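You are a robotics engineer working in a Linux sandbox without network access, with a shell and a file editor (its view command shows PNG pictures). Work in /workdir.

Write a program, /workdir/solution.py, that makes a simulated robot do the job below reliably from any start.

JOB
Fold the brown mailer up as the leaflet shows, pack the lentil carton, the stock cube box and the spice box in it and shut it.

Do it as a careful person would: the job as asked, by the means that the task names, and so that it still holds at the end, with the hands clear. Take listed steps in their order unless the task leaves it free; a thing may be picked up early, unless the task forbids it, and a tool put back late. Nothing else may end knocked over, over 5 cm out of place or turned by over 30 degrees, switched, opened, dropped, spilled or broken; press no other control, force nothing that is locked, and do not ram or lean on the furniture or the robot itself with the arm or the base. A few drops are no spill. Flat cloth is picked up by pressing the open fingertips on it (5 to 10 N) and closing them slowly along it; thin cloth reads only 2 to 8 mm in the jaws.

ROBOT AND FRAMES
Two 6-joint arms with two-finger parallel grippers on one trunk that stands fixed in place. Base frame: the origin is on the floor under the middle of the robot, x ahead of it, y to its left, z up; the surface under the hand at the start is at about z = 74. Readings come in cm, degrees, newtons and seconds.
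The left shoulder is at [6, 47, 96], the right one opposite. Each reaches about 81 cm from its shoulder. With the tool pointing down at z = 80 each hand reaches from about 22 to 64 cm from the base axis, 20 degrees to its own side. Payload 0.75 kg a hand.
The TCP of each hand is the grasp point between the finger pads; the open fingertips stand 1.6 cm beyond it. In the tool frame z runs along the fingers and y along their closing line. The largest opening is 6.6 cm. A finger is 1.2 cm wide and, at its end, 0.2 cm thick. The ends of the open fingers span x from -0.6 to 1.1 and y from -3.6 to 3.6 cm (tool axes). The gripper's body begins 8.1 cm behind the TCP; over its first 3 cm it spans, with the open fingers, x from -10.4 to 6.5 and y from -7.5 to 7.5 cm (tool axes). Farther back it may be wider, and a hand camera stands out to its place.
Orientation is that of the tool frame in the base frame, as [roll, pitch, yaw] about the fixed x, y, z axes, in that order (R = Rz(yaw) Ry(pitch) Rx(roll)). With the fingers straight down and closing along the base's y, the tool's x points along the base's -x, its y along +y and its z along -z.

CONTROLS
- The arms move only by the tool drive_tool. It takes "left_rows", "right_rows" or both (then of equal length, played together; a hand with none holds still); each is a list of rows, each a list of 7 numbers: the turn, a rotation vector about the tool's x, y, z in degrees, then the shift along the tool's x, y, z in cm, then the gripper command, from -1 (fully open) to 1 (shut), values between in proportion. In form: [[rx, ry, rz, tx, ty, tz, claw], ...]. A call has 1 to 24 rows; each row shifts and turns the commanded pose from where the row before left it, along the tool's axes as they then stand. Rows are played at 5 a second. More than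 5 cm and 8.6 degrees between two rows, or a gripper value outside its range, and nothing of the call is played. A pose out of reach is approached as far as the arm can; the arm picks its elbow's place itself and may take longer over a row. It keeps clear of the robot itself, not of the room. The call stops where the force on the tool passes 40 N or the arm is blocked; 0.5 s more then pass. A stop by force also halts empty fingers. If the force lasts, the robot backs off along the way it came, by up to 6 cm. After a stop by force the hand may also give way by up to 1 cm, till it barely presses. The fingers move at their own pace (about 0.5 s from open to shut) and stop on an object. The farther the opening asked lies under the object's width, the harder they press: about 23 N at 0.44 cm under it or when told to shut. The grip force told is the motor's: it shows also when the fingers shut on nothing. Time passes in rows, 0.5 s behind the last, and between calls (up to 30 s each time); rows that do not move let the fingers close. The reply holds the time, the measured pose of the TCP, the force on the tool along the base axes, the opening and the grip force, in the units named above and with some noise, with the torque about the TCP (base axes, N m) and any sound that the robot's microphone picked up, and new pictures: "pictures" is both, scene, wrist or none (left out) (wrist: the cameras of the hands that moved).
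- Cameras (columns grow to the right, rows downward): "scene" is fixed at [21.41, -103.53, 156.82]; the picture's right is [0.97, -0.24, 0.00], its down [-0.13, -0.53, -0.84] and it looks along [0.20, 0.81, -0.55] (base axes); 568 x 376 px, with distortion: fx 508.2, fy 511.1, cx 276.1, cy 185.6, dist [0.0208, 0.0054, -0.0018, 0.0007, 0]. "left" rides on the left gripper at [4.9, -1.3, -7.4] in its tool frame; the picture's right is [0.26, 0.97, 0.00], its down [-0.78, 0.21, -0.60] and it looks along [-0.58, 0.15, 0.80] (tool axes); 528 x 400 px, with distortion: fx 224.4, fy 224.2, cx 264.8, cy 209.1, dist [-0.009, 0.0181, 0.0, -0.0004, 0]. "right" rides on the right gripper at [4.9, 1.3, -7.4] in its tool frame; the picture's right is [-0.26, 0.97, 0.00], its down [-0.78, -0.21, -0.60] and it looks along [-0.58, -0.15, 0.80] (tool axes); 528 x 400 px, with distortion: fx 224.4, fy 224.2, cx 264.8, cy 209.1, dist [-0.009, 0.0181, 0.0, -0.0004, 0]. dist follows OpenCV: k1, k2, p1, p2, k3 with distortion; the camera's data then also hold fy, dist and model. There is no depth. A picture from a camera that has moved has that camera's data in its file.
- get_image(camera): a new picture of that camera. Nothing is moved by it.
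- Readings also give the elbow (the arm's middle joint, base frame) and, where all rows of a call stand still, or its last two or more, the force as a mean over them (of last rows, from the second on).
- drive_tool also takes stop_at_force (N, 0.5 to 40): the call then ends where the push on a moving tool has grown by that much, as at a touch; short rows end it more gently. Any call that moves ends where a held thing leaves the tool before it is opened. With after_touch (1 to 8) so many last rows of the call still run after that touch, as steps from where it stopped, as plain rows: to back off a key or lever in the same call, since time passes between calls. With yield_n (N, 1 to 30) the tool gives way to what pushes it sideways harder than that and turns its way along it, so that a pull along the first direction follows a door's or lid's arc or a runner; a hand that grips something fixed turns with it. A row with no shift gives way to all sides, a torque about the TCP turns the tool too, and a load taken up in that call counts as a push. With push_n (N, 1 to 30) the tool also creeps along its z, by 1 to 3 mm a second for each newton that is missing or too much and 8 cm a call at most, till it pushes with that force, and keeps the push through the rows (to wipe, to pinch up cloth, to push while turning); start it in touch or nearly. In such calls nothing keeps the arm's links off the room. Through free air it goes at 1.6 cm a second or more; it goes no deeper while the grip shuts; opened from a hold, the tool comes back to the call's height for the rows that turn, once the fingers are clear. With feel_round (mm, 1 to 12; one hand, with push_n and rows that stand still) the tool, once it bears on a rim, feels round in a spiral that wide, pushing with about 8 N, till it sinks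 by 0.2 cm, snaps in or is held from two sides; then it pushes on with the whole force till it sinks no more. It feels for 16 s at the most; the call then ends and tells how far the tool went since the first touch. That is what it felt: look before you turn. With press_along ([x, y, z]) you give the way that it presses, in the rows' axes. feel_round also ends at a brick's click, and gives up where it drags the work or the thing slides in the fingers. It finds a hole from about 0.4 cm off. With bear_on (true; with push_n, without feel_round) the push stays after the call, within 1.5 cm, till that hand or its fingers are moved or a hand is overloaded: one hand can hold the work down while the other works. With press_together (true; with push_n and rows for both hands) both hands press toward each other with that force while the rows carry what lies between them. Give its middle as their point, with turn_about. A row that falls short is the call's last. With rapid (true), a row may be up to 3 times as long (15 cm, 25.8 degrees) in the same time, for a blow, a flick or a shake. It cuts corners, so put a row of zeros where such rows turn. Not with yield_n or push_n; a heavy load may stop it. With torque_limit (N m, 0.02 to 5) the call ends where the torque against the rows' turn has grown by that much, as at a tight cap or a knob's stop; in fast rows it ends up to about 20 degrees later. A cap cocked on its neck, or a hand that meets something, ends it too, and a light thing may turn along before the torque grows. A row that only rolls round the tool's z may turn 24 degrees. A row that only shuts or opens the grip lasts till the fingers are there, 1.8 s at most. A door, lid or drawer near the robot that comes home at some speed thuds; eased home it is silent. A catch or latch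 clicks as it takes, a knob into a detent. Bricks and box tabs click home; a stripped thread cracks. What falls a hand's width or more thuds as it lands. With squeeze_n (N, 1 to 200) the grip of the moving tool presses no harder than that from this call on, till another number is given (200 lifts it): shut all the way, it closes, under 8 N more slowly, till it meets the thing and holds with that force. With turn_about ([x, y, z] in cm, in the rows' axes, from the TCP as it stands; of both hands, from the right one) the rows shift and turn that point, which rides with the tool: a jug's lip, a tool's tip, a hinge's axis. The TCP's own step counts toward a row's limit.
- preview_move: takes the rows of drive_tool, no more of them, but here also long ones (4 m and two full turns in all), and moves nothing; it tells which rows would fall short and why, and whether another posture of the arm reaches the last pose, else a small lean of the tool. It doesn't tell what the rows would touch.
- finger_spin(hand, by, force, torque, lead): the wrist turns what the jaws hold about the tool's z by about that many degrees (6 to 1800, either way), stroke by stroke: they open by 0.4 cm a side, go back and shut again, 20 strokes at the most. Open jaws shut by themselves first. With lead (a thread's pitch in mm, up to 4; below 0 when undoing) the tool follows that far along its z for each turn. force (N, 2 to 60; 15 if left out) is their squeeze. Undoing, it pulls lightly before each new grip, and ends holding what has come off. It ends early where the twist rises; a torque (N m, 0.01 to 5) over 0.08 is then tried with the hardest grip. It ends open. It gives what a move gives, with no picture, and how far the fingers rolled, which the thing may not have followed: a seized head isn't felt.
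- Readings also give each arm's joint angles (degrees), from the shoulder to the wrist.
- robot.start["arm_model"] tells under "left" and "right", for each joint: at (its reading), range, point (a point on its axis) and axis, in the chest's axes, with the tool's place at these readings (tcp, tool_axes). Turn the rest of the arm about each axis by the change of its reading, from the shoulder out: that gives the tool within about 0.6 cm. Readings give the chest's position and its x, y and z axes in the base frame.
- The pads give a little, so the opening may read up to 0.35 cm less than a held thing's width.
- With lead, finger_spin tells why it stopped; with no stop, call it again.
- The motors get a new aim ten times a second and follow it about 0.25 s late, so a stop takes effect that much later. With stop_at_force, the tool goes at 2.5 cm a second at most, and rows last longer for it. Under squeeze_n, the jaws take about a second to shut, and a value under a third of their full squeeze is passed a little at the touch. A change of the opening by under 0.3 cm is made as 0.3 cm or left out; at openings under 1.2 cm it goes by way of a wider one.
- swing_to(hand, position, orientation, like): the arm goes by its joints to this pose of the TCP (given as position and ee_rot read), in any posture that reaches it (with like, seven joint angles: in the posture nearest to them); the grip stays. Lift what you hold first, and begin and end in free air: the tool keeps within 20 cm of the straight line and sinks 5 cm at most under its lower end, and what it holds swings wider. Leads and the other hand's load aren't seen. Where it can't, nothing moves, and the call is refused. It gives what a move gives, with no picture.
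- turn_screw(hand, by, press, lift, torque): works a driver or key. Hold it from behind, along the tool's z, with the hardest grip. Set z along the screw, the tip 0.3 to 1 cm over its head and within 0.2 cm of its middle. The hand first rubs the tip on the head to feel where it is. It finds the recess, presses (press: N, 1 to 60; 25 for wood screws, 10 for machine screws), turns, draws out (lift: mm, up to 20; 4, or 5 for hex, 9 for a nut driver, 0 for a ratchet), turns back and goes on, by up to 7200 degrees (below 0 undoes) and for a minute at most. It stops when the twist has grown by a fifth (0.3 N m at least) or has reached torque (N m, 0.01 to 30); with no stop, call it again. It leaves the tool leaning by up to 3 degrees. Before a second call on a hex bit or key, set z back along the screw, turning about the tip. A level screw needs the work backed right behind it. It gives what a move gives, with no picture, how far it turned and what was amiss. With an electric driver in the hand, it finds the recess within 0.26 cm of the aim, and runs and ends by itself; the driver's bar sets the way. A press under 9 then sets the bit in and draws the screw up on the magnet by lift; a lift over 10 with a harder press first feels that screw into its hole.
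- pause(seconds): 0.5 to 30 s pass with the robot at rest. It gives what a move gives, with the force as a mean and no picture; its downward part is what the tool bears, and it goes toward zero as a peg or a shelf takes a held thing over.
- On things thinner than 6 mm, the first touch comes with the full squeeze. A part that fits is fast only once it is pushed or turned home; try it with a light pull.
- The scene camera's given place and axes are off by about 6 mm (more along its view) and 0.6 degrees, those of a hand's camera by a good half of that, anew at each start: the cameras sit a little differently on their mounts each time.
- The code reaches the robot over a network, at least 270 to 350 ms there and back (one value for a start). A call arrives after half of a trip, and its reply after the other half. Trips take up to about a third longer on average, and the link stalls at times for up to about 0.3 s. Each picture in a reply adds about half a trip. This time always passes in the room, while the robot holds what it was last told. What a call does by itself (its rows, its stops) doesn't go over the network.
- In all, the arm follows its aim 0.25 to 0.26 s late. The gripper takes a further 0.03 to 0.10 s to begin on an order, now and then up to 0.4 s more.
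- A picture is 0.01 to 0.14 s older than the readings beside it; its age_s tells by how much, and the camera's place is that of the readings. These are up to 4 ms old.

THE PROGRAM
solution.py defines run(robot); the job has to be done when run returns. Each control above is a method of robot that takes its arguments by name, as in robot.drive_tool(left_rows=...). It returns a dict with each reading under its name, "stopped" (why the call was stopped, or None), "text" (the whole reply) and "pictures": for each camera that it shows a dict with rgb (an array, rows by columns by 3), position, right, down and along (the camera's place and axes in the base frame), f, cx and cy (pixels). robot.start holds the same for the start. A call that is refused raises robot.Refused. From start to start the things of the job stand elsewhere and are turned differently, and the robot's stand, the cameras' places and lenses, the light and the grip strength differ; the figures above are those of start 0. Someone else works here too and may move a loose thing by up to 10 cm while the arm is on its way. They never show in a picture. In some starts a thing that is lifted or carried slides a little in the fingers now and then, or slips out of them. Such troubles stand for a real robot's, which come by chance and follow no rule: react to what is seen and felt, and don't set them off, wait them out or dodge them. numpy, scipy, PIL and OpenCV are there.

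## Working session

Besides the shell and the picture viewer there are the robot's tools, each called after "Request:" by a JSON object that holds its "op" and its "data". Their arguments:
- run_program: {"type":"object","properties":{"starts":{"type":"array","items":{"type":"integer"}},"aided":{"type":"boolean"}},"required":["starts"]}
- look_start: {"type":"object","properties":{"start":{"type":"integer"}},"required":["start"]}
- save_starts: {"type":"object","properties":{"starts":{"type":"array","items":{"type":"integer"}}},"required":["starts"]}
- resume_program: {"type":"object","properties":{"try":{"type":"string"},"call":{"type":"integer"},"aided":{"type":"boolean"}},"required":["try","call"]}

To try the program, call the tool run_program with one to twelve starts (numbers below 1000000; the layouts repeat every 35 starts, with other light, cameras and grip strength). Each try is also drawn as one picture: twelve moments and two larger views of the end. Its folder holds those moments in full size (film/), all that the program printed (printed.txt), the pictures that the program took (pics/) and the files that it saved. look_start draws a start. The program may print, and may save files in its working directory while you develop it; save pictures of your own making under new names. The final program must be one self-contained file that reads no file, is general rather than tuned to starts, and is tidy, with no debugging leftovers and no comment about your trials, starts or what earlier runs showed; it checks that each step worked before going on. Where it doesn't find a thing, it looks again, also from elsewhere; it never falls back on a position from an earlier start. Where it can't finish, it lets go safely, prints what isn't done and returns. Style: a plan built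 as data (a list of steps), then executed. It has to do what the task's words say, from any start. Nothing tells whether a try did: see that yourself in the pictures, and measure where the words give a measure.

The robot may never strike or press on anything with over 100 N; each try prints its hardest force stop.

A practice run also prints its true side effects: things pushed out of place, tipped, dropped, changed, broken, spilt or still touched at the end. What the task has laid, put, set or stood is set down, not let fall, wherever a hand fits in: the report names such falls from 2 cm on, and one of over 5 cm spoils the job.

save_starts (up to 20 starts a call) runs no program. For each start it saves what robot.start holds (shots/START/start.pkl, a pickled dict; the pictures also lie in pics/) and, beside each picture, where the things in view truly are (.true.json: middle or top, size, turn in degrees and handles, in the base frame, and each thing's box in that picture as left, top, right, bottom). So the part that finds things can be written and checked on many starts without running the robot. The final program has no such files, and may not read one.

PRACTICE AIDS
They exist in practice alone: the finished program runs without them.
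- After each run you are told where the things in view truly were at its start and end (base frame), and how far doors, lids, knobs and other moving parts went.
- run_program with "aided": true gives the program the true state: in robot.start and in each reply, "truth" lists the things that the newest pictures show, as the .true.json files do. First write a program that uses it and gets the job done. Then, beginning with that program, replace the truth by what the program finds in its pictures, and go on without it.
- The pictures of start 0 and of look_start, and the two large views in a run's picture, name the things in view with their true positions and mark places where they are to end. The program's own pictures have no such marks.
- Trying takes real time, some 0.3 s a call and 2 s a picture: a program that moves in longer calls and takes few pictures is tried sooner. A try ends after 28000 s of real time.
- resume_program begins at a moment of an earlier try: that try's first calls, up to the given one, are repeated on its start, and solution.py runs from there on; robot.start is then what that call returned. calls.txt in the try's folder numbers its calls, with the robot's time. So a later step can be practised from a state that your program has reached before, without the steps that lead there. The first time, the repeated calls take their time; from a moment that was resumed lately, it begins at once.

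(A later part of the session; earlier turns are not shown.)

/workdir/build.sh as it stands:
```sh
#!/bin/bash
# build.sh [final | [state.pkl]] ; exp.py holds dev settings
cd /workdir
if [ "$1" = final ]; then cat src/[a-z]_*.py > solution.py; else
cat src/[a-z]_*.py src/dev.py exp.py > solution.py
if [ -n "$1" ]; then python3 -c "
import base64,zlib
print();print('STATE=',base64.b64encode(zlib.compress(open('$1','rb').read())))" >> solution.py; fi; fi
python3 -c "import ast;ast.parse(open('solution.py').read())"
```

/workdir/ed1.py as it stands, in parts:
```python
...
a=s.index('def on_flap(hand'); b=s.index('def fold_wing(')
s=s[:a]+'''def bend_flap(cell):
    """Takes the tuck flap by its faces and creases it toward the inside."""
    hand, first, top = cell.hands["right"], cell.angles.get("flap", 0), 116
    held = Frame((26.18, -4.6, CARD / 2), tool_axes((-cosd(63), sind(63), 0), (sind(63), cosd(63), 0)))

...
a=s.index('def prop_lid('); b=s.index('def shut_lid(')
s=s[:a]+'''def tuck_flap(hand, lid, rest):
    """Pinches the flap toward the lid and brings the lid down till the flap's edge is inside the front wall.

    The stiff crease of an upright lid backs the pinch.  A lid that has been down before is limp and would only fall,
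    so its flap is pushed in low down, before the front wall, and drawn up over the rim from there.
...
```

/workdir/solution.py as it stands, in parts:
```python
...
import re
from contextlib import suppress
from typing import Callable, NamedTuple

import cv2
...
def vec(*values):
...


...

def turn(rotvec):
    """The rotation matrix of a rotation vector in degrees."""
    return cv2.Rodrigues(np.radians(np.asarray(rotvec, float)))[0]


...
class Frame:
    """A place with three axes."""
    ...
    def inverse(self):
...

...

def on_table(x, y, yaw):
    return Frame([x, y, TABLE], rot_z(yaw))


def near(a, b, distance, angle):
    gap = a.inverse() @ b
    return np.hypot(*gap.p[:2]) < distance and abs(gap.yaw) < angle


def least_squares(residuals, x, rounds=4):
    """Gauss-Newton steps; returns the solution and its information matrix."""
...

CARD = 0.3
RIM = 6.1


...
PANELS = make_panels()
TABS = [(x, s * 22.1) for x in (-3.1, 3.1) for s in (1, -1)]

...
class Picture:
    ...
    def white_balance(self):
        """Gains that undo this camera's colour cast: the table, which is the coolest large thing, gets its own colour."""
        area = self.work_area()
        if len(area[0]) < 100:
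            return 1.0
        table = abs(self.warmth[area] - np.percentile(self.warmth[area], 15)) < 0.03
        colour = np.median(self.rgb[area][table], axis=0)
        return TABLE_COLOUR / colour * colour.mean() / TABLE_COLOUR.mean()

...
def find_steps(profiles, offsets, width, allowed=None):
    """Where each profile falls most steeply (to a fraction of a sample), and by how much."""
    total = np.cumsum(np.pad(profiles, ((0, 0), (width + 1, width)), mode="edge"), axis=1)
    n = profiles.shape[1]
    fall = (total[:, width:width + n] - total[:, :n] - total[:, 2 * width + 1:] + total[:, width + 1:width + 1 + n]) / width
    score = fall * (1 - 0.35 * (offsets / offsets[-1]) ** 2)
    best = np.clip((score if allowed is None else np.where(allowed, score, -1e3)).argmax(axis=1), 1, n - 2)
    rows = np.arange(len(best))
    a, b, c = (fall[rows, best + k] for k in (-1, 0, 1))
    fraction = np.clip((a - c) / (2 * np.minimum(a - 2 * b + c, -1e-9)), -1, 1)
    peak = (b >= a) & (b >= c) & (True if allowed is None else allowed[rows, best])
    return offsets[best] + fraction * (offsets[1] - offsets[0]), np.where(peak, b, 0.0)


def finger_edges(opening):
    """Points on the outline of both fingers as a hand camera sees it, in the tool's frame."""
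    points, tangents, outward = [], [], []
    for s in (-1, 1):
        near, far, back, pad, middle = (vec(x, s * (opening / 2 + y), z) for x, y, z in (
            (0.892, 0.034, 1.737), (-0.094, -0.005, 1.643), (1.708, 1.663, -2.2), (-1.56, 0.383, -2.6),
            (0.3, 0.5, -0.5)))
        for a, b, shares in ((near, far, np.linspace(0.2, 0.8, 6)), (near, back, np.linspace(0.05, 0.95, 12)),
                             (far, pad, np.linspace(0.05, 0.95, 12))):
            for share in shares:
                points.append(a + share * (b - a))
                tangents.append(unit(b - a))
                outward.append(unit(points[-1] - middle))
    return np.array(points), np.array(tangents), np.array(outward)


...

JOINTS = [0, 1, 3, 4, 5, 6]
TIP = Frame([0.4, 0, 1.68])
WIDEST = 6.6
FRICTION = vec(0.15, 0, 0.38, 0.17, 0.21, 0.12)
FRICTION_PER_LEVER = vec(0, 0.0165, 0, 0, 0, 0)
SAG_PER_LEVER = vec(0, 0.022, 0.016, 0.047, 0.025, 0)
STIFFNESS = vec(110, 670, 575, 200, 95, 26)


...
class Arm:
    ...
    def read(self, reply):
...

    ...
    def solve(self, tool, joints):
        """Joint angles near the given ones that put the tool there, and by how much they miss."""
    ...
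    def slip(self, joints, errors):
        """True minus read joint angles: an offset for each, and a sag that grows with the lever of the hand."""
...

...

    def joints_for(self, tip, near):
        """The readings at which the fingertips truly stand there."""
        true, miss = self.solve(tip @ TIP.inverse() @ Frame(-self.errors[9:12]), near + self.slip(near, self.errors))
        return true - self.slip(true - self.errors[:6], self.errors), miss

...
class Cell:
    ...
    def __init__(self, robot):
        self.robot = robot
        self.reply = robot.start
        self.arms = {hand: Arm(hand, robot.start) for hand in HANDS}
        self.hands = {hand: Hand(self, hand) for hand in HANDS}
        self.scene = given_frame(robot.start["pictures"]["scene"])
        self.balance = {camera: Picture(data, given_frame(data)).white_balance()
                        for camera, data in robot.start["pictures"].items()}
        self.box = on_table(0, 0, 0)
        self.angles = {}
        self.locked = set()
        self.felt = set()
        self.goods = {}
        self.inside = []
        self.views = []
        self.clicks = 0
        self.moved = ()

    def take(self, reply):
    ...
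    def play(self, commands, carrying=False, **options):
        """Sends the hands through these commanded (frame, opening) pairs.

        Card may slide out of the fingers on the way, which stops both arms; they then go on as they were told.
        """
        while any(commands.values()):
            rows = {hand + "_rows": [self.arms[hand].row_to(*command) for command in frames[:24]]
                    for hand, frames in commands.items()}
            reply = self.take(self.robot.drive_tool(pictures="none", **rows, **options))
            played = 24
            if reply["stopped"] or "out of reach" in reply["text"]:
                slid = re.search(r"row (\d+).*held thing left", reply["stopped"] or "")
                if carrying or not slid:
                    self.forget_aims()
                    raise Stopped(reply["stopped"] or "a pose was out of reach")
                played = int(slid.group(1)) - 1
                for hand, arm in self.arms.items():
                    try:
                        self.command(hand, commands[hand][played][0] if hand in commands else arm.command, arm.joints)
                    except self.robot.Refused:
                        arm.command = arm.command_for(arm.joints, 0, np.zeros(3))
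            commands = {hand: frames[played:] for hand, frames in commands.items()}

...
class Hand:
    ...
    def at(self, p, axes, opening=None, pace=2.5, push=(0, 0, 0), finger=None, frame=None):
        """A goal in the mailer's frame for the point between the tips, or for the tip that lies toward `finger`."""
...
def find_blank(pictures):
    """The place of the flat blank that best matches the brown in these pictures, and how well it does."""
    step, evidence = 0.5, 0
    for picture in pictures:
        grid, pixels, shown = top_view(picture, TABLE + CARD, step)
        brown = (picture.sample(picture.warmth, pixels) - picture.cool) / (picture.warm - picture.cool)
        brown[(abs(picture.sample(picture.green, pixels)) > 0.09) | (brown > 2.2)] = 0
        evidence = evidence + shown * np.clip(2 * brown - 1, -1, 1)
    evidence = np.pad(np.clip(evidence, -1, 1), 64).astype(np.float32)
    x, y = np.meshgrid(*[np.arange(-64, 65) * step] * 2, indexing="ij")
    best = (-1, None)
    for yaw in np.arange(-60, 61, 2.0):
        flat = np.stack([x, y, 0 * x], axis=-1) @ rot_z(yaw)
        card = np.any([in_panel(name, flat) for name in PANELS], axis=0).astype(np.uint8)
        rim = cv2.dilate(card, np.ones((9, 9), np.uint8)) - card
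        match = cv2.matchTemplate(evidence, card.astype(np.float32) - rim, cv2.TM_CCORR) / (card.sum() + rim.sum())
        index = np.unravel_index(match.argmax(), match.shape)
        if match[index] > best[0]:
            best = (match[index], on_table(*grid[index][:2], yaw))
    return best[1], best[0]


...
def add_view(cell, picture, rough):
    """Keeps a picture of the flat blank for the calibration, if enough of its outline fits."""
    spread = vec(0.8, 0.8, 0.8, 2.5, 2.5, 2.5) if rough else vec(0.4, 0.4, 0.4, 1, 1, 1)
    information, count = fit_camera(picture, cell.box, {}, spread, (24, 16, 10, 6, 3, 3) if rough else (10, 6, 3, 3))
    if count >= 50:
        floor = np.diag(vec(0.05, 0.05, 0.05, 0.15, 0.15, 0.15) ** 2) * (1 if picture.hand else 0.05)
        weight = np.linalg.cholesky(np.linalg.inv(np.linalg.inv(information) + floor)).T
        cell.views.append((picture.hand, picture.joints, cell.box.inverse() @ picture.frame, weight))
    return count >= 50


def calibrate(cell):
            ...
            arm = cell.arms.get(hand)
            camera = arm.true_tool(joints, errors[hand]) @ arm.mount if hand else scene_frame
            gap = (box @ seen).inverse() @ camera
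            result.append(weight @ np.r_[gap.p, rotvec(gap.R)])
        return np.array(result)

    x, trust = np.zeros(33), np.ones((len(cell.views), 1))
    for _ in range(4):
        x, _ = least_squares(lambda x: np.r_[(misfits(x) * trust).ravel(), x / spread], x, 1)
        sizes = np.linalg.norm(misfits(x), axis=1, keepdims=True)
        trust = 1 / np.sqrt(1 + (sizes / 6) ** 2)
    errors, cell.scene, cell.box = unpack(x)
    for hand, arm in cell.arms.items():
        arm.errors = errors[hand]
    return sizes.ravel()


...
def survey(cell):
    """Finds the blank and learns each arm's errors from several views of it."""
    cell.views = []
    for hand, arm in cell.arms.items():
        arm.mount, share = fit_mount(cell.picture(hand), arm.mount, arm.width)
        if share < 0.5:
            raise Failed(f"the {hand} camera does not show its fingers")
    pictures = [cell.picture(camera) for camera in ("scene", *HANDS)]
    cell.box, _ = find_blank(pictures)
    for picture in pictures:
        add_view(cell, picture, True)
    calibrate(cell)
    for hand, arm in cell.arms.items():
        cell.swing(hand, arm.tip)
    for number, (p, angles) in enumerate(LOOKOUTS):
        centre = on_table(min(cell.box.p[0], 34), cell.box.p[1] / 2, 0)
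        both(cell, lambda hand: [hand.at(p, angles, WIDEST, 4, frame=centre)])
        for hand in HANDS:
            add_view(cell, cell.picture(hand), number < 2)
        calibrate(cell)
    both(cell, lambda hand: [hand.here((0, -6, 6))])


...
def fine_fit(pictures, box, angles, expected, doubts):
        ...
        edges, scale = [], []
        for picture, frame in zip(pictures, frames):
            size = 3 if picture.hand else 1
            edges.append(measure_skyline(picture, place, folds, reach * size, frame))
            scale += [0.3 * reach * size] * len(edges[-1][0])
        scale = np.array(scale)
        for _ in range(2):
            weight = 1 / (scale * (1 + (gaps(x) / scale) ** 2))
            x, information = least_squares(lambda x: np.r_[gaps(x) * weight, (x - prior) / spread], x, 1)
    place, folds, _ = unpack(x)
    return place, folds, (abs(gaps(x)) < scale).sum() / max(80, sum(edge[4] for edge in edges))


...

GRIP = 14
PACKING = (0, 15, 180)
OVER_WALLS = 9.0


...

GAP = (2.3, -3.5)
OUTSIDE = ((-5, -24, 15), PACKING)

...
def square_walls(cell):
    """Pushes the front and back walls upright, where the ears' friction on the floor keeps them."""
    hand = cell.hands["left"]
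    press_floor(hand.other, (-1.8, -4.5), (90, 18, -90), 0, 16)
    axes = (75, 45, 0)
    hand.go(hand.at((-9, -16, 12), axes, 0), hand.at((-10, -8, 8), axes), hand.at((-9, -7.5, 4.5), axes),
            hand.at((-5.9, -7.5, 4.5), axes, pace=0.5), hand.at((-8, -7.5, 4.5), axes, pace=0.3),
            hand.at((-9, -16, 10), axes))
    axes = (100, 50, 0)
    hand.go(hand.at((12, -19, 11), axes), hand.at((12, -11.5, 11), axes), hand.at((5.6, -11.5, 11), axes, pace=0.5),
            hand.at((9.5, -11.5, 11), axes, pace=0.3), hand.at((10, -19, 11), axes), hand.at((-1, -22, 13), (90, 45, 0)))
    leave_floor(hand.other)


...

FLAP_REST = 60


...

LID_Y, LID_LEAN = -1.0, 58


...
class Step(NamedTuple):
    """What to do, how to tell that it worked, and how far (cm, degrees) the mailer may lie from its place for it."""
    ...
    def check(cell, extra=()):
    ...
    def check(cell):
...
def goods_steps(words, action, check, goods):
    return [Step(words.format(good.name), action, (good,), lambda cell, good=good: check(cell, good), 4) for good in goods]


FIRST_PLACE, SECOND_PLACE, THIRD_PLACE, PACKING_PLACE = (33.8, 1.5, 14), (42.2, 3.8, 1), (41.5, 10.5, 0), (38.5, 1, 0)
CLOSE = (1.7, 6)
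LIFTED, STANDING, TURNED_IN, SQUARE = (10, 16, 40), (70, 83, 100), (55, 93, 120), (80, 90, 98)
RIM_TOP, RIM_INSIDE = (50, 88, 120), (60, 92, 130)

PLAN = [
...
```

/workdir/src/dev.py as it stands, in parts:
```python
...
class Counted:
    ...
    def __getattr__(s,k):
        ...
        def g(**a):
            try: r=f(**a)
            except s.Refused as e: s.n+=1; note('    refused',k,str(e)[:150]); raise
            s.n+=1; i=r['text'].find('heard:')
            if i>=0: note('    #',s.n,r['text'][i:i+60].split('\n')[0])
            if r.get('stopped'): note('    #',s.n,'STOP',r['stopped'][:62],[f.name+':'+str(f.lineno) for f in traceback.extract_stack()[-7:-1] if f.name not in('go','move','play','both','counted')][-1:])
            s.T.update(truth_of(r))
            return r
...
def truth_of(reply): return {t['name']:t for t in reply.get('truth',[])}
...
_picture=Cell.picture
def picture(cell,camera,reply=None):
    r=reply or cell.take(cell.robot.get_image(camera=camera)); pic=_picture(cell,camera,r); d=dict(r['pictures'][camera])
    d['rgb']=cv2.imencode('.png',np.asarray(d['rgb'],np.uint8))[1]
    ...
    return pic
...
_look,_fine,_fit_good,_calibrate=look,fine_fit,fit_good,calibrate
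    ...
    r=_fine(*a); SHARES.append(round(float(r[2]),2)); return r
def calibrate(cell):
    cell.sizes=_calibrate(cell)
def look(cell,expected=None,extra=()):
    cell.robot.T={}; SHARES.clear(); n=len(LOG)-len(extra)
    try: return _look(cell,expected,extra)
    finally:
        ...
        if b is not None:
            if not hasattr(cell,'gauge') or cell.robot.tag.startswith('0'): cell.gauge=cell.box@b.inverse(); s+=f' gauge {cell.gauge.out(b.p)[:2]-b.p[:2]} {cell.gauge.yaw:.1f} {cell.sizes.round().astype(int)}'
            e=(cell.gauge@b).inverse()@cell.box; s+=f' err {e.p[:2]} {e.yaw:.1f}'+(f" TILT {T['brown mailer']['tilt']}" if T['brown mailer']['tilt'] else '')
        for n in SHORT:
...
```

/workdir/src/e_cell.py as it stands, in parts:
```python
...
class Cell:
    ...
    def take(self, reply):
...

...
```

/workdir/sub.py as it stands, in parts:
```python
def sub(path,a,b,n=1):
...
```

```bash
cd /workdir && ls runs | tail -30; ls runs/076_start119; cat t31.py; cat sub.py
```

```text
073_start28
073_start29
073_start30
073_start32
073_start33
074_start19
075_start100
075_start101
075_start102
075_start103
075_start104
075_start105
075_start106
075_start107
075_start108
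075_start109
075_start110
075_start111
076_start106
076_start107
076_start112
076_start113
076_start114
076_start115
076_start116
076_start117
076_start118
076_start119
076_start120
076_start121
calls.txt
dev.txt
film
film.png
log.pkl
moves.txt
pics
printed.txt
solution.py
state_0.pkl
state_1.pkl
state_10.pkl
state_100.pkl
state_11.pkl
state_12.pkl
state_13.pkl
state_14.pkl
state_15.pkl
state_16.pkl
state_17.pkl
state_18.pkl
state_19.pkl
state_2.pkl
state_20.pkl
state_21.pkl
state_22.pkl
state_23.pkl
state_24.pkl
state_25.pkl
state_26.pkl
state_27.pkl
state_28.pkl
state_29.pkl
state_3.pkl
state_4.pkl
state_5.pkl
state_6.pkl
state_7.pkl
state_8.pkl
state_9.pkl
import dry,numpy as np,sys
G=dry.G
n=[0]
def hu(s):
    n[0]+=1; return 1.0 if n[0]%4 in(1,2) else -0.3
G['Hand'].held_up=property(hu)
def again(cell,a,place):
    cell.box=G['on_table'](*place); cell.angles['lid']=a; cell.angles['flap']=52
    if a==0: cell.felt.discard('lid')
    print(a,place); G['shut_lid'](cell)
P=G['PLAN'][-1]
for a,pl in [(54,(38.5,1,0)),(25,(38.5,1,0))]+[(a,(38.5+dx,1+dy,yaw)) for a in (0,) for dx,dy in ((0,0),(-1.7,0),(0,-1.7),(0,1.7),(1.7,0)) for yaw in (-6,6)]: G['PLAN'].append(P._replace(action=again,arguments=(a,pl)))
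dry.dry(14,False,range(1,99))
def sub(path,a,b,n=1):
    path=path if '/' in path else __import__('glob').glob(f'/workdir/src/{path}_*.py')[0]
    s=open(path).read(); assert s.count(a)>=1,(path,a); open(path,'w').write(s.replace(a,b) if n==0 else s.replace(a,b,n))
```

```bash
cd /workdir && for r in 076_start119 075_start103 075_start107 075_start111 073_start29; do echo "== $r"; grep -n -B3 -A10 'FAILED:' runs/$r/dev.txt | cut -c1-190 | head -26; done
```

```text
== 076_start119
31-7 lift the left side's edge #131
32-  try
33-    # 141 STOP stopped in row 2 (left hand): the force on the tool passed its ['lift_edge:1447']
34:  FAILED: stopped in row 2 (left hand): the force on the tool passed its limit at 40 N (the readings are from 
35-   [fail] [ 0.1 -0.7] -0.4 t0 Li=16 | l [ 0.2 17.6  2.4] e[0. 0. 0.] w6.34 F[-1.  1.  8.] r [-12.3 -19.3  15. ] e[0. 0. 0.] w6.37 F[0. 1. 0.]
36-  look [33.7  1.4] 14.6 q[0.9] err [-0.1 -0. ] -0.0 Li=17/16
37-8 lift the left back ear #155
38-  try
39-  look [33.8  1. ] 13.7 q[0.9] err [-0.1 -0. ] -0.2 Lbe=16/17
40-9 raise the back wall #172
41-  try
42-  look [36.   0.4] 26.8 q[0.86] err [-0.1 -0. ] -0.1 B=83 lid=-1 Lbe=-14/-13 Rbe=-18
43-10 slide the blank outward #194
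44-  try
--
79-  lenti l [50.2 36.4] 7 s0.63 err [0.  0.1] -1
80-  lenti l [50.1 36.4] 8 s0.62 err [-0.  0.] -0
81-    # 405 STOP stopped in row 8 (left hand): the held thing left the tool; th ['pack:1291']
82:  FAILED: stopped in row 8 (left hand): the held thing left the tool; the commanded pose is now the measured o
83-   [fail] [-0.  -0.1] -0.4 t0 Lt=83 Li=96 Rt=80 | l [ 5.3 30.1  6.1] e[0. 0. 0.] w2.67 F[ 0.  0. -1.] r [ -7.6 -21.7  15. ] e[0. 0. 0.] w6.59 F[0. 0. 0.]
84-  lenti r [29.  -9.3] 38 s-0.00 in [-10.1 -10.8] 39 err [-28.5 -41. ] 28
85-  lenti r [27.8 14.4] -41 s-0.00 in [-11.6  12.9] -40 err [-25.5 -17.5] -51
86-  inside q[0.97, 0.99] err [-0.2 -0.1] 0.2 le 32.0..38.4
87-  try
88-  lenti s [50.4 36.2] 11 s0.72 err [0.5 0.1] 1
89-  lenti l [50.  36.1] 10 s0.61 err [0.1 0. ] 0
== 075_start103
11-  try
12-  stock s [60.6 12.8] 9 s0.79 err [0.3 0.1] 0
13-  stock l [70.  28.2] 35 s-0.01 err [21.6 10.6] 23
14:  FAILED: the stock cube box is no longer where it was
15-   [fail] [-0.  0.] 0.0 t0 | l [26.8 14.8  5.7] e[-0.   0.1  0.1] w6.59 F[-5.  6.  4.] r [-10.8 -14.6  15.1] e[-0.2 -0.1  0.1] w6.59 F[ 1.  0. -1.]
16-  stock s [51.4 13.1] 11 s0.75 err [ 0.2 -0.1] -2
17-  try
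18-  stock s [51.4 13. ] 10 s0.75 err [ 0.1 -0.2] -3
19-  stock l [51.4 13.1] 12 s0.75 err [ 0.2 -0. ] -0
20-  stock l [51.5 13.1] 12 s0.75 err [ 0.3 -0.1] -0
21-  stock s [55.3 28.4] 10 s0.80 err [0.1 0. ] -1
22-3 set the spice box aside #85
23-  try
24-  spice s [ 49.  -24.9] 2 s0.68 err [ 0.1 -0.1] -0
--
90-  stock l [55.2 28.4] 10 s0.63 err [0. 0.] -0
91-  stock l [55.2 28.3] 12 s0.61 err [ 0.1 -0.1] 1
92-    # 476 STOP stopped in row 5 (left hand): the held thing left the tool; th ['pack:1288']
93:  FAILED: stopped in row 5 (left hand): the held thing left the tool; the commanded pose is now the measured o
94-   [fail] [-0.2  0.1] -0.1 t0 Lt=82 Li=97 Rt=80 Ri=99 | l [15.5 26.7  3.8] e[0. 0. 0.] w1.6 F[-1.  1.  0.] r [ -5.2 -24.   15.3] e[0. 0. 0.] w6.59 F[1. 2. 2.]
95-  lenti r [39.7  5.2] 0 s0.63 in [0.5 3.8] -0 err [0.2 0.2] -0
96-  stock r [32.2 -9.1] 69 s0.00 in [ -7.1 -10.5] 69 err [-29.7 -32. ] 58
97-  lenti r [39.8  5.3] 0 s0.63 in [0.5 3.9] 0 err [0.3 0.3] -0
98-  stock r [29.4 14.9] 49 s-0.00 in [-9.8 13.5] 48 err [-27.6  -8. ] 37
99-  inside q[0.99, 0.96] err [ 0.2 -0.1] 0.2 le 1.4..6.4 st 24.0..29.7
100-  try
== 075_start107
7-  lenti l [53.1 27.3] -7 s0.74 err [0.1 0.1] 1
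8-  lenti l [53.1 27.3] -7 s0.76 err [0.2 0.1] 1
9-    # 38 STOP stopped in row 8 (left hand): the held thing left the tool; th ['set_aside:1208']
10:  FAILED: stopped in row 8 (left hand): the held thing left the tool; the commanded pose is now the measured o
11-   [fail] [-0.  0.] -0.0 t0 | l [31.9 28.2  3.4] e[0. 0. 0.] w3.76 F[-2.  0. -0.] r [-10.  -18.7  15.3] e[0. 0. 0.] w6.6 F[-1. -1. -1.]
12-  lenti s [51.2 32.9] 4 s0.67 err [ 0.1 -0.1] 1
13-  try
14-  lenti s [51.2 32.9] 4 s0.68 err [ 0.2 -0.1] 1
15-  lenti l [51.1 33.3] 4 s0.75 err [0.1 0.2] 1
16-  lenti l [51.1 33.3] 4 s0.78 err [0.1 0.2] 1
17-  lenti s [50.4 36.4] 7 s0.34 err [ 0.1 -0.1] -1
18-  lenti l [50.6 36.5] 8 s0.61 err [0.2 0. ] 0
19-2 set the stock cube box aside #74
20-  try
== 075_start111
13-  stock l [52.9 22.4] 4 s0.75 err [0.1 0. ] 1
14-  stock l [53.  22.4] 5 s0.73 err [0.2 0. ] 1
15-    # 65 STOP stopped in row 7 (left hand): the held thing left the tool; th ['set_aside:1208']
16:  FAILED: stopped in row 7 (left hand): the held thing left the tool; the commanded pose is now the measured o
17-   [fail] [-0.  0.] 0.0 t0 | l [32.2 19.1  3.4] e[0. 0. 0.] w1.29 F[-3.  2.  0.] r [-10.4 -18.7  15.5] e[0. 0. 0.] w6.61 F[1. 1. 1.]
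18-  stock s [55.5 27.5] 6 s0.70 err [0.3 0.1] -1
19-3 set the spice box aside #76
20-  try
21-  spice s [59.5 -8.1] 8 s0.65 err [0.5 0. ] -2
22-  spice r [59.2 -8.4] 9 s0.82 err [ 0.2 -0.3] -1
23-  spice r [59.2 -8.4] 11 s0.83 err [ 0.1 -0.2] 1
24-  spice s [ 58.9 -22.1] -1 s0.65 err [0.4 0. ] -2
25-4 slide the blank between the hands #95
26-  try
== 073_start29
79-  lenti l [50.3 36.6] 8 s0.60 err [-0.2  0.2] 0
80-  lenti l [50.4 36.6] 9 s0.62 err [-0.1  0.2] 1
81-    # 451 STOP stopped in row 6 (left hand): the held thing left the tool; th ['pack:1278']
82:  FAILED: stopped in row 6 (left hand): the held thing left the tool; the commanded pose is now the measured o
83-   [fail] [ 0.1 -0.1] 0.2 t0 Lt=83 Li=96 Rt=80 Ri=99 | l [ 8.8 32.8  4.6] e[0. 0. 0.] w1.87 F[ 0.  0. -0.] r [ -7.5 -21.4  15.4] e[0. 0. 0.] w6.6 F[2. 1. 1.]
84-  lenti r [ 30.7 -10.5] 67 s0.00 in [ -8.4 -11.7] 67 err [-26.4 -43.4] 59
85-  lenti r [ 30. -12.] 71 s-0.00 in [ -9.2 -13.2] 71 err [-27.4 -44.8] 63
86-  inside q[0.93, 0.96] err [-0.1 -0.1] 0.0 le 32.1..38.3
87-  try
88-  lenti s [50.4 36.5] 9 s0.64 err [0.1 0.1] 0
89-  lenti l [50.1 36.6] 9 s0.60 err [-0.2  0.2] 0
90-  lenti l [50.2 36.5] 9 s0.62 err [-0.1  0.1] 0
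91-  lenti r [39.2  4.5] -0 s0.60 in [0.1 3.3] -0 err [-0.  -0.1] 0
92-  inside q[0.96] err [-0.1 -0.1] 0.2 le 0.8..5.8
```

```bash
cd /workdir && cp -r src old/src_076b && cat > ed3.py <<'EOF'
from sub import sub
sub('a','''def turn(rotvec):
    """The rotation matrix of a rotation vector in degrees."""
    return cv2.Rodrigues(np.radians(np.asarray(rotvec, float)))[0]''','''def turn(spin):
    """The rotation matrix of a rotation vector in degrees."""
    return cv2.Rodrigues(np.radians(np.asarray(spin, float)))[0]''')
sub('a','''def near(a, b, distance, angle):
''','''def near(a, b, distance, angle):
    """Whether two places on the table differ by less than that."""
''')
sub('a','''def on_table(x, y, yaw):''','''def on_table(x, y, yaw):''')
sub('a','''    return best[1]''','''    return best[1]''') if False else None
sub('b','''CARD = 0.3
RIM = 6.1
''','''CARD = 0.3  # thickness of the card
RIM = 6.1  # height of the rolled side walls
''')
sub('b','''TABS = [(x, s * 22.1) for x in (-3.1, 3.1) for s in (1, -1)]''','''TABS = [(x, s * 22.1) for x in (-3.1, 3.1) for s in (1, -1)]  # these break the straight edge of the inner walls''')
sub('c','''"""Gains that undo this camera's colour cast: the table, which is the coolest large thing, gets its own colour."""''',
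 '''"""Gains that undo this camera's colour cast: the table, the coolest large thing, gets its own colour."""''')
sub('c','''    fall = (total[:, width:width + n] - total[:, :n] - total[:, 2 * width + 1:] + total[:, width + 1:width + 1 + n]) / width
''','''    before, after = total[:, width:width + n] - total[:, :n], total[:, 2 * width + 1:] - total[:, width + 1:-width]
    fall = (before - after) / width
''')
sub('c','''        near, far, back, pad, middle = (vec(''','''        upper, lower, back, pad, middle = (vec(''')
sub('c','''        for a, b, shares in ((near, far, np.linspace(0.2, 0.8, 6)), (near, back, np.linspace(0.05, 0.95, 12)),
                             (far, pad, np.linspace(0.05, 0.95, 12))):''','''        for a, b, shares in ((upper, lower, np.linspace(0.2, 0.8, 6)), (upper, back, np.linspace(0.05, 0.95, 12)),
                             (lower, pad, np.linspace(0.05, 0.95, 12))):''')
sub('d','''JOINTS = [0, 1, 3, 4, 5, 6]
TIP = Frame([0.4, 0, 1.68])
WIDEST = 6.6
FRICTION = vec(0.15, 0, 0.38, 0.17, 0.21, 0.12)
FRICTION_PER_LEVER = vec(0, 0.0165, 0, 0, 0, 0)
SAG_PER_LEVER = vec(0, 0.022, 0.016, 0.047, 0.025, 0)
STIFFNESS = vec(110, 670, 575, 200, 95, 26)
''','''JOINTS = [0, 1, 3, 4, 5, 6]  # the readings that belong to joints that move
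TIP = Frame([0.4, 0, 1.68])  # the point between the fingertips, in the tool's frame
WIDEST = 6.6

# How the soft joints behave: degrees, degrees for each cm of the hand's lever, and N cm for each degree.
FRICTION = vec(0.15, 0, 0.38, 0.17, 0.21, 0.12)
FRICTION_PER_LEVER = vec(0, 0.0165, 0, 0, 0, 0)
SAG_PER_LEVER = vec(0, 0.022, 0.016, 0.047, 0.025, 0)
STIFFNESS = vec(110, 670, 575, 200, 95, 26)
''')
sub('d','''    def joints_for(self, tip, near):
        """The readings at which the fingertips truly stand there."""
        true, miss = self.solve(tip @ TIP.inverse() @ Frame(-self.errors[9:12]), near + self.slip(near, self.errors))''','''    def joints_for(self, tip, like):
        """The readings, close to the given ones, at which the fingertips truly stand there."""
        true, miss = self.solve(tip @ TIP.inverse() @ Frame(-self.errors[9:12]), like + self.slip(like, self.errors))''')
sub('e','''        self.angles = {}
        self.locked = set()
        self.felt = set()
        self.goods = {}
        self.inside = []
        self.views = []
        self.clicks = 0
        self.moved = ()
''','''        self.angles = {}  # of the creases
        self.locked = set()  # creases whose angles are known without looking
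        self.felt = set()  # what the fingers or the microphone have confirmed
        self.goods = {}  # where each was last seen or put
        self.inside = []  # the goods last seen in the mailer
        self.views = []  # for the calibration
        self.clicks = 0  # of tabs going home
        self.moved = ()  # the hands of the last move
''')
sub('e','''        while any(commands.values()):
            rows =''','''        slips = 0
        while any(commands.values()):
            rows =''')
sub('e','''                if carrying or not slid:
''','''                slips += 1
                if carrying or not slid or slips > 20:
''')
sub('f','''        arm.errors = errors[hand]
    return sizes.ravel()
''','''        arm.errors = errors[hand]
''')
sub('f','''    """The place of the flat blank that best matches the brown in these pictures, and how well it does."""''','''    """The place of the flat blank that best matches the brown in these pictures."""''')
sub('f','''    return best[1], best[0]''','''    return best[1]''')
sub('f','''    cell.box, _ = find_blank(pictures)''','''    cell.box = find_blank(pictures)''')
sub('f','''        cell.views.append((picture.hand, picture.joints, cell.box.inverse() @ picture.frame, weight))
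    return count >= 50
''','''        cell.views.append((picture.hand, picture.joints, cell.box.inverse() @ picture.frame, weight))
''')
sub('g','''            x, information = least_squares(''','''            x, _ = least_squares(''')
sub('i','''GRIP = 14
PACKING = (0, 15, 180)
OVER_WALLS = 9.0
''','''GRIP = 14  # N
PACKING = (0, 15, 180)  # the posture that keeps the hand clear of the upright lid
OVER_WALLS = 9.0  # a height of the fingertips at which a good clears the walls
''')
sub('i','''GAP = (2.3, -3.5)
''','''GAP = (2.3, -3.5)  # the y to which the inner sides of the first two goods are pushed
''')
sub('j','''hand.at((9.5, -11.5, 11), axes, pace=0.3), hand.at((10, -19, 11), axes), hand.at((-1, -22, 13), (90, 45, 0)))''','''hand.at((9.5, -11.5, 11), axes, pace=0.3), hand.at((10, -19, 11), axes),
            hand.at((-1, -22, 13), (90, 45, 0)))''')
sub('j','''FLAP_REST = 60
''','''FLAP_REST = 60  # the angle that the creased flap keeps
''')
sub('j','''LID_Y, LID_LEAN = -1.0, 58
''','''LID_Y, LID_LEAN = -1.0, 58  # where across the lid the fingers work, and how they lean there
''')
sub('k','''    return [Step(words.format(good.name), action, (good,), lambda cell, good=good: check(cell, good), 4) for good in goods]''','''    return [Step(words.format(good.name), action, (good,), partial(check, good=good), 4) for good in goods]''')
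sub('a','''from contextlib import suppress
''','''from contextlib import suppress
from functools import partial
''')
sub('k','''FIRST_PLACE, SECOND_PLACE,''','''# Where the mailer has to lie for the hands to reach: x, y and turn in the base frame.
FIRST_PLACE, SECOND_PLACE,''')
sub('k','''CLOSE = (1.7, 6)
LIFTED,''','''CLOSE = (1.7, 6)

# Least, usual and most angle of a crease.
LIFTED,''')
sub('/workdir/src/dev.py','''def calibrate(cell):
    cell.sizes=_calibrate(cell)
''','')
sub('/workdir/src/dev.py',''' {cell.sizes.round().astype(int)}''','')
EOF
python3 ed3.py && awk 'length>120{print FILENAME": "FNR": "length}' src/[a-z]_*.py
cat > exp.py <<'EOF'
TRACE={'tuck_flap','shut_lid'}
_show=show
def show(cell,tag,cams=()): _show(cell,tag,('scene',*[c for c in cams if c!='scene' and tag=='fail']))
EOF
./build.sh final; python3 -m pyflakes solution.py 2>&1 | head; python3 - <<'EOF'
import ast,re,collections
s=open('/workdir/solution.py').read(); t=ast.parse(s)
names=[]
for n in ast.walk(t):
    if isinstance(n,(ast.FunctionDef,ast.ClassDef)): names.append(n.name)
    if isinstance(n,ast.Name) and isinstance(n.ctx,ast.Store): names.append(n.id)
    if isinstance(n,ast.Attribute) and isinstance(n.ctx,ast.Store): names.append(n.attr)
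print([n for n in set(names) if len(re.findall(r'\b'+n+r'\b',s))<2])
# unused locals / args
for f in ast.walk(t):
    if isinstance(f,ast.FunctionDef):
        loads={n.id for n in ast.walk(f) if isinstance(n,ast.Name) and isinstance(n.ctx,ast.Load)}
        st={n.id for n in ast.walk(f) if isinstance(n,ast.Name) and isinstance(n.ctx,ast.Store)}|{a.arg for a in f.args.args}
        u=st-loads-{'_','self'}
        if u: print(f.name,u)
EOF
grep -n "reply=None\|cell.picture(.*,.*)" solution.py | head
```

```text
python3.13: No module named pyflakes
['__matmul__', 'run']
620:    def picture(self, camera, reply=None):
921:        arm.mount, share = fit_mount(cell.picture(hand), arm.mount, arm.width)
924:    pictures = [cell.picture(camera) for camera in ("scene", *HANDS)]
935:            add_view(cell, cell.picture(hand), number < 2)
1145:        fits.append(search_good(cell, cell.picture(hand.name if pose else "scene"), good))
1174:        seen, share = fit_good(cell, cell.picture(hand.name), good, place)
```

```bash
cd /workdir && cat > ed4.py <<'EOF'
from sub import sub
sub('c','upper, lower, back, pad, middle','nearer, farther, back, pad, middle')
sub('c','''((upper, lower, np.linspace(0.2, 0.8, 6)), (upper, back, np.linspace(0.05, 0.95, 12)),
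                             (lower, pad,''','''((nearer, farther, np.linspace(0.2, 0.8, 6)), (nearer, back, np.linspace(0.05, 0.95, 12)),
                             (farther, pad,''')
sub('e','''    def picture(self, camera, reply=None):
        data = (reply or self.take(self.robot.get_image(camera=camera)))["pictures"][camera]''','''    def picture(self, camera):
        data = self.take(self.robot.get_image(camera=camera))["pictures"][camera]''')
sub('/workdir/src/dev.py','''def picture(cell,camera,reply=None):
    r=reply or cell.take(cell.robot.get_image(camera=camera)); pic=_picture(cell,camera,r); d=''','''def picture(cell,camera):
    pic=_picture(cell,camera); r=cell.robot.last; d=''')
sub('/workdir/src/dev.py','''            s.T.update(truth_of(r))''','''            s.T.update(truth_of(r)); s.last=r''')
EOF
python3 ed4.py && awk 'length>120{print FILENAME": "FNR": "length}' src/[a-z]_*.py; ./build.sh; cat dry.py | head -60; python3 t31.py | tail -30
```

```text
"""kinematic dry run of the whole plan: python3 dry.py layout [v]"""
import glob,pickle,sys,traceback,numpy as np,lib0
G={'__name__':'sol'}; exec(''.join(open(f).read() for f in sorted(glob.glob('src/[a-z]_*.py'))),G); globals().update({k:v for k,v in G.items() if not k.startswith('__')})
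from scipy.spatial import cKDTree
np.set_printoptions(linewidth=200,suppress=True,precision=1)
def boxpts(x,y,z,d=0.8):
    g=np.stack(np.meshgrid(*[np.linspace(a,b,int(abs(b-a)/d)+2) for a,b in (x,y,z)],indexing='ij'),-1)
    m=np.ones(g.shape[:3],bool); m[1:-1,1:-1,1:-1]=False; return g[m]
BODY={h:dict(rail=boxpts((-3.2,3.2),(-7.5,7.5),(-8.1,-12.5),1.3),cam=boxpts((3.2,6.5),(-SIDE[h]*1.3-2.3,-SIDE[h]*1.3+2.3),(-7,-11),1.3),stalk=boxpts((-10.4,-3),(-1.2,1.2),(-8.1,-11),1.3),wrist=boxpts((-3.2,3.2),(-3.2,3.2),(-12.5,-24),2)) for h in HANDS}
def gripper(hand,w):
    sh=[(x,f*(w/2+y),1.68-d) for f in (-1,1) for d in np.arange(0,8.1,1) for x in (-0.1-0.34*d,0.9+0.21*d) for y in (0.09*d,0.42*d)]
    return dict(finger=np.array(sh),**BODY[hand])
_g=np.stack(np.meshgrid(np.arange(-12,29,0.6),np.arange(-22.4,22.5,0.6)),-1).reshape(-1,2)
PP={n:np.c_[_g[in_panel(n,_g)],np.full(in_panel(n,_g).sum(),0.15)] for n in PANELS}
def card(box,angles): fr=panel_frames(angles); return box.out(np.concatenate([fr[n].out(PP[n]) for n in PANELS]))
def cyl(p,x,y,r,h): return np.hypot(np.maximum(np.hypot(p[:,0]-x,p[:,1]-y)-r,0),np.maximum(p[:,2]-TABLE-h,0)).min()
def good_gap(p,good,place):
    q=abs(place.into(p)-(0,0,0.9))-(good.length/2,good.width/2,0.9); return np.linalg.norm(np.maximum(q,0),axis=1).min()
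def fresh(i=14):
    st=pickle.load(open(f'shots/{i}/start.pkl','rb'))
    class R: start=st; Refused=KeyError
    c=Cell(R); T=lib0.truth(i); m=T['brown mailer']; c.box=on_table(m['centre'][0]+0.8,m['centre'][1],m['yaw']+90)
    c.goods={g:on_table(T[g.name]['centre'][0]+0.8,T[g.name]['centre'][1],T[g.name]['yaw']+90) for g in GOODS}
    return c
LOW=[]
def dry(i,verbose=False,steps=range(1,99),limit=1.5):
    cell=fresh(i); worst={}; ctx={}
    def keep(k,d,lim=limit):
        if d<worst.get(k,(lim,))[0]: worst[k]=(d,[f.lineno for f in traceback.extract_stack() if f.filename=='<string>' and f.name not in('go','move','play','both','swing','lift_off')][-1:])
    def test(h,j,w,swing=False):
        a=cell.arms[h]; tool=a.nominal(j); m=np.minimum(j-a.limits[:,0],a.limits[:,1]-j); keep(f'{h[0]}.j{m.argmin()+1}',m.min(),5)
        if not swing: keep(f'{h[0]}.sing',abs(j[4]),8)
        o=cell.arms['left' if h=='right' else 'right']; op=o.nominal(o.joints).out(np.concatenate(list(gripper(o.hand,o.opening).values()))); P=gripper(h,w)
        if np.linalg.norm(o.nominal(o.joints).p-tool.p)<30: keep('hands',cKDTree(op).query(tool.out(np.concatenate(list(P.values()))))[0].min(),2.5)
        for k,p in P.items():
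            p=tool.out(p); n=f'{h[0]}.{k}'+('~' if swing else '')
            if k!='finger' or swing: keep(n+'-table',p[:,2].min()-TABLE,1); keep(n+'-card',ctx['tree'].query(p)[0].min(),limit if swing else 0.8)
            if ctx.get('n',0) in range(4,19): LOW.append(p[p[:,2]<TABLE+5])
            keep(n+'-platform',np.maximum(p[:,0]-17.5,p[:,2]-85).min(),1); keep(n+'-marble',min(cyl(p,40.8,-37,8,3),cyl(p,40.8,-37,3.5,9))); keep(n+'-hub',cyl(p,26.8,-36,5,6)); keep(n+'-cover',cyl(p,35.8,57,10,11))
            for g,pl in cell.goods.items():
                if g not in ctx['args'] or k!='finger': keep(n+'-'+g.name[:5],good_gap(p,g,pl),limit if k!='finger' else 0.6)
    def play(commands,**o):
        for h,fr in commands.items():
            a=cell.arms[h]
            for j,(_,w) in list(zip(ctx[h],fr))[::2]+[(a.aim,fr[-1])]: a.joints=j; a.opening=w; test(h,j,w)
            a.width=a.opening if a.opening>0 else next((g.width for g in ctx['args'] if g in GOODS),6.0)
            if verbose: print('   ',h[0],len(fr),a.aim.round().astype(int),cell.box.into(a.tip.p))
    for h,a in cell.arms.items():
        def cf(j,lag,push,h=h,a=a): ctx.setdefault(h,[]).append(j); return a.nominal(j)
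        a.command_for=cf
    move=cell.move
    def mv(**k): ctx['left']=[];ctx['right']=[]; move(**k)
    def swing_to(hand,like,**k):
        a=cell.arms[hand]; j0,j1=a.joints,np.delete(like,2)
        for s in np.linspace(0,1,12): test(hand,j0+s*(j1-j0),a.opening,True)
        a.joints=j1
        if verbose: print('    swing',hand[0],j1.round().astype(int))
        return dict(stopped=None,text='')
    cell.robot.swing_to=swing_to; cell.play=play; cell.move=mv; cell.settle=lambda *a:None; cell.picture=lambda *a:None
    def look(cell,expected=None,extra=()):
14 8 lift the left back ear  l.j2:4.0[1450]
14 9 raise the back wall  l.j6:4.8[1480] l.cam-card:0.1[1489]
14 10 slide the blank outward  l.rail-card:0.1[1418] l.wrist-card:0.1[1418] l.stalk-card:0.1[1420] r.rail-card:0.1[1420] r.stalk-card:0.3[1418] r.wrist-card:0.6[1418]
14 11 raise the front wall  r.cam-card:0.3[1487] r.stalk-card:0.3[1487]
14 12 fold the right ears in  r.stalk-card:0.5[1507] r.rail-card:0.5[1507]
14 13 fold the left ears in  l.stalk-card:0.3[1507] l.rail-card:0.4[1507]
14 15 roll the left side in False l.rail-lenti:0.7[1570] l.stalk-card:0.3[1584] hands:0.8[1584]
14 17 roll the right side in False r.stalk-card:0.2[1584]
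14 22 make room between them False r.finger-lenti:0.0[1318] r.finger-stock:0.0[1318] hands:2.2[1318]
14 23 pack the spice box  r.finger-lenti:0.0[1195] r.finger-stock:0.0[1195]
14 26 fold the left wing in  r.finger-spice:0.0[1675] hands:2.4[1678]
14 27 fold the right wing in  l.finger-lenti:0.2[1675] l.finger-spice:0.0[1675] hands:2.4[1678]
14 28 set the box straight  card-lenti:0.1[] card-stock:0.1[] card-spice:0.1[]
14 29 shut the lid  r.rail-card:0.1[1754] r.cam-card:0.2[1725]
54 (38.5, 1, 0)
25 (38.5, 1, 0)
0 (38.5, 1, -6)
14 32 shut the lid  r.j4:3.3[1728]
0 (38.5, 1, 6)
0 (36.8, 1, -6)
14 34 shut the lid  r.j4:0.0[1728]
0 (36.8, 1, 6)
0 (38.5, -0.7, -6)
0 (38.5, -0.7, 6)
0 (38.5, 2.7, -6)
14 38 shut the lid  r.stalk-card:0.1[1728] r.j4:1.5[1728]
0 (38.5, 2.7, 6)
0 (40.2, 1, -6)
0 (40.2, 1, 6)
```

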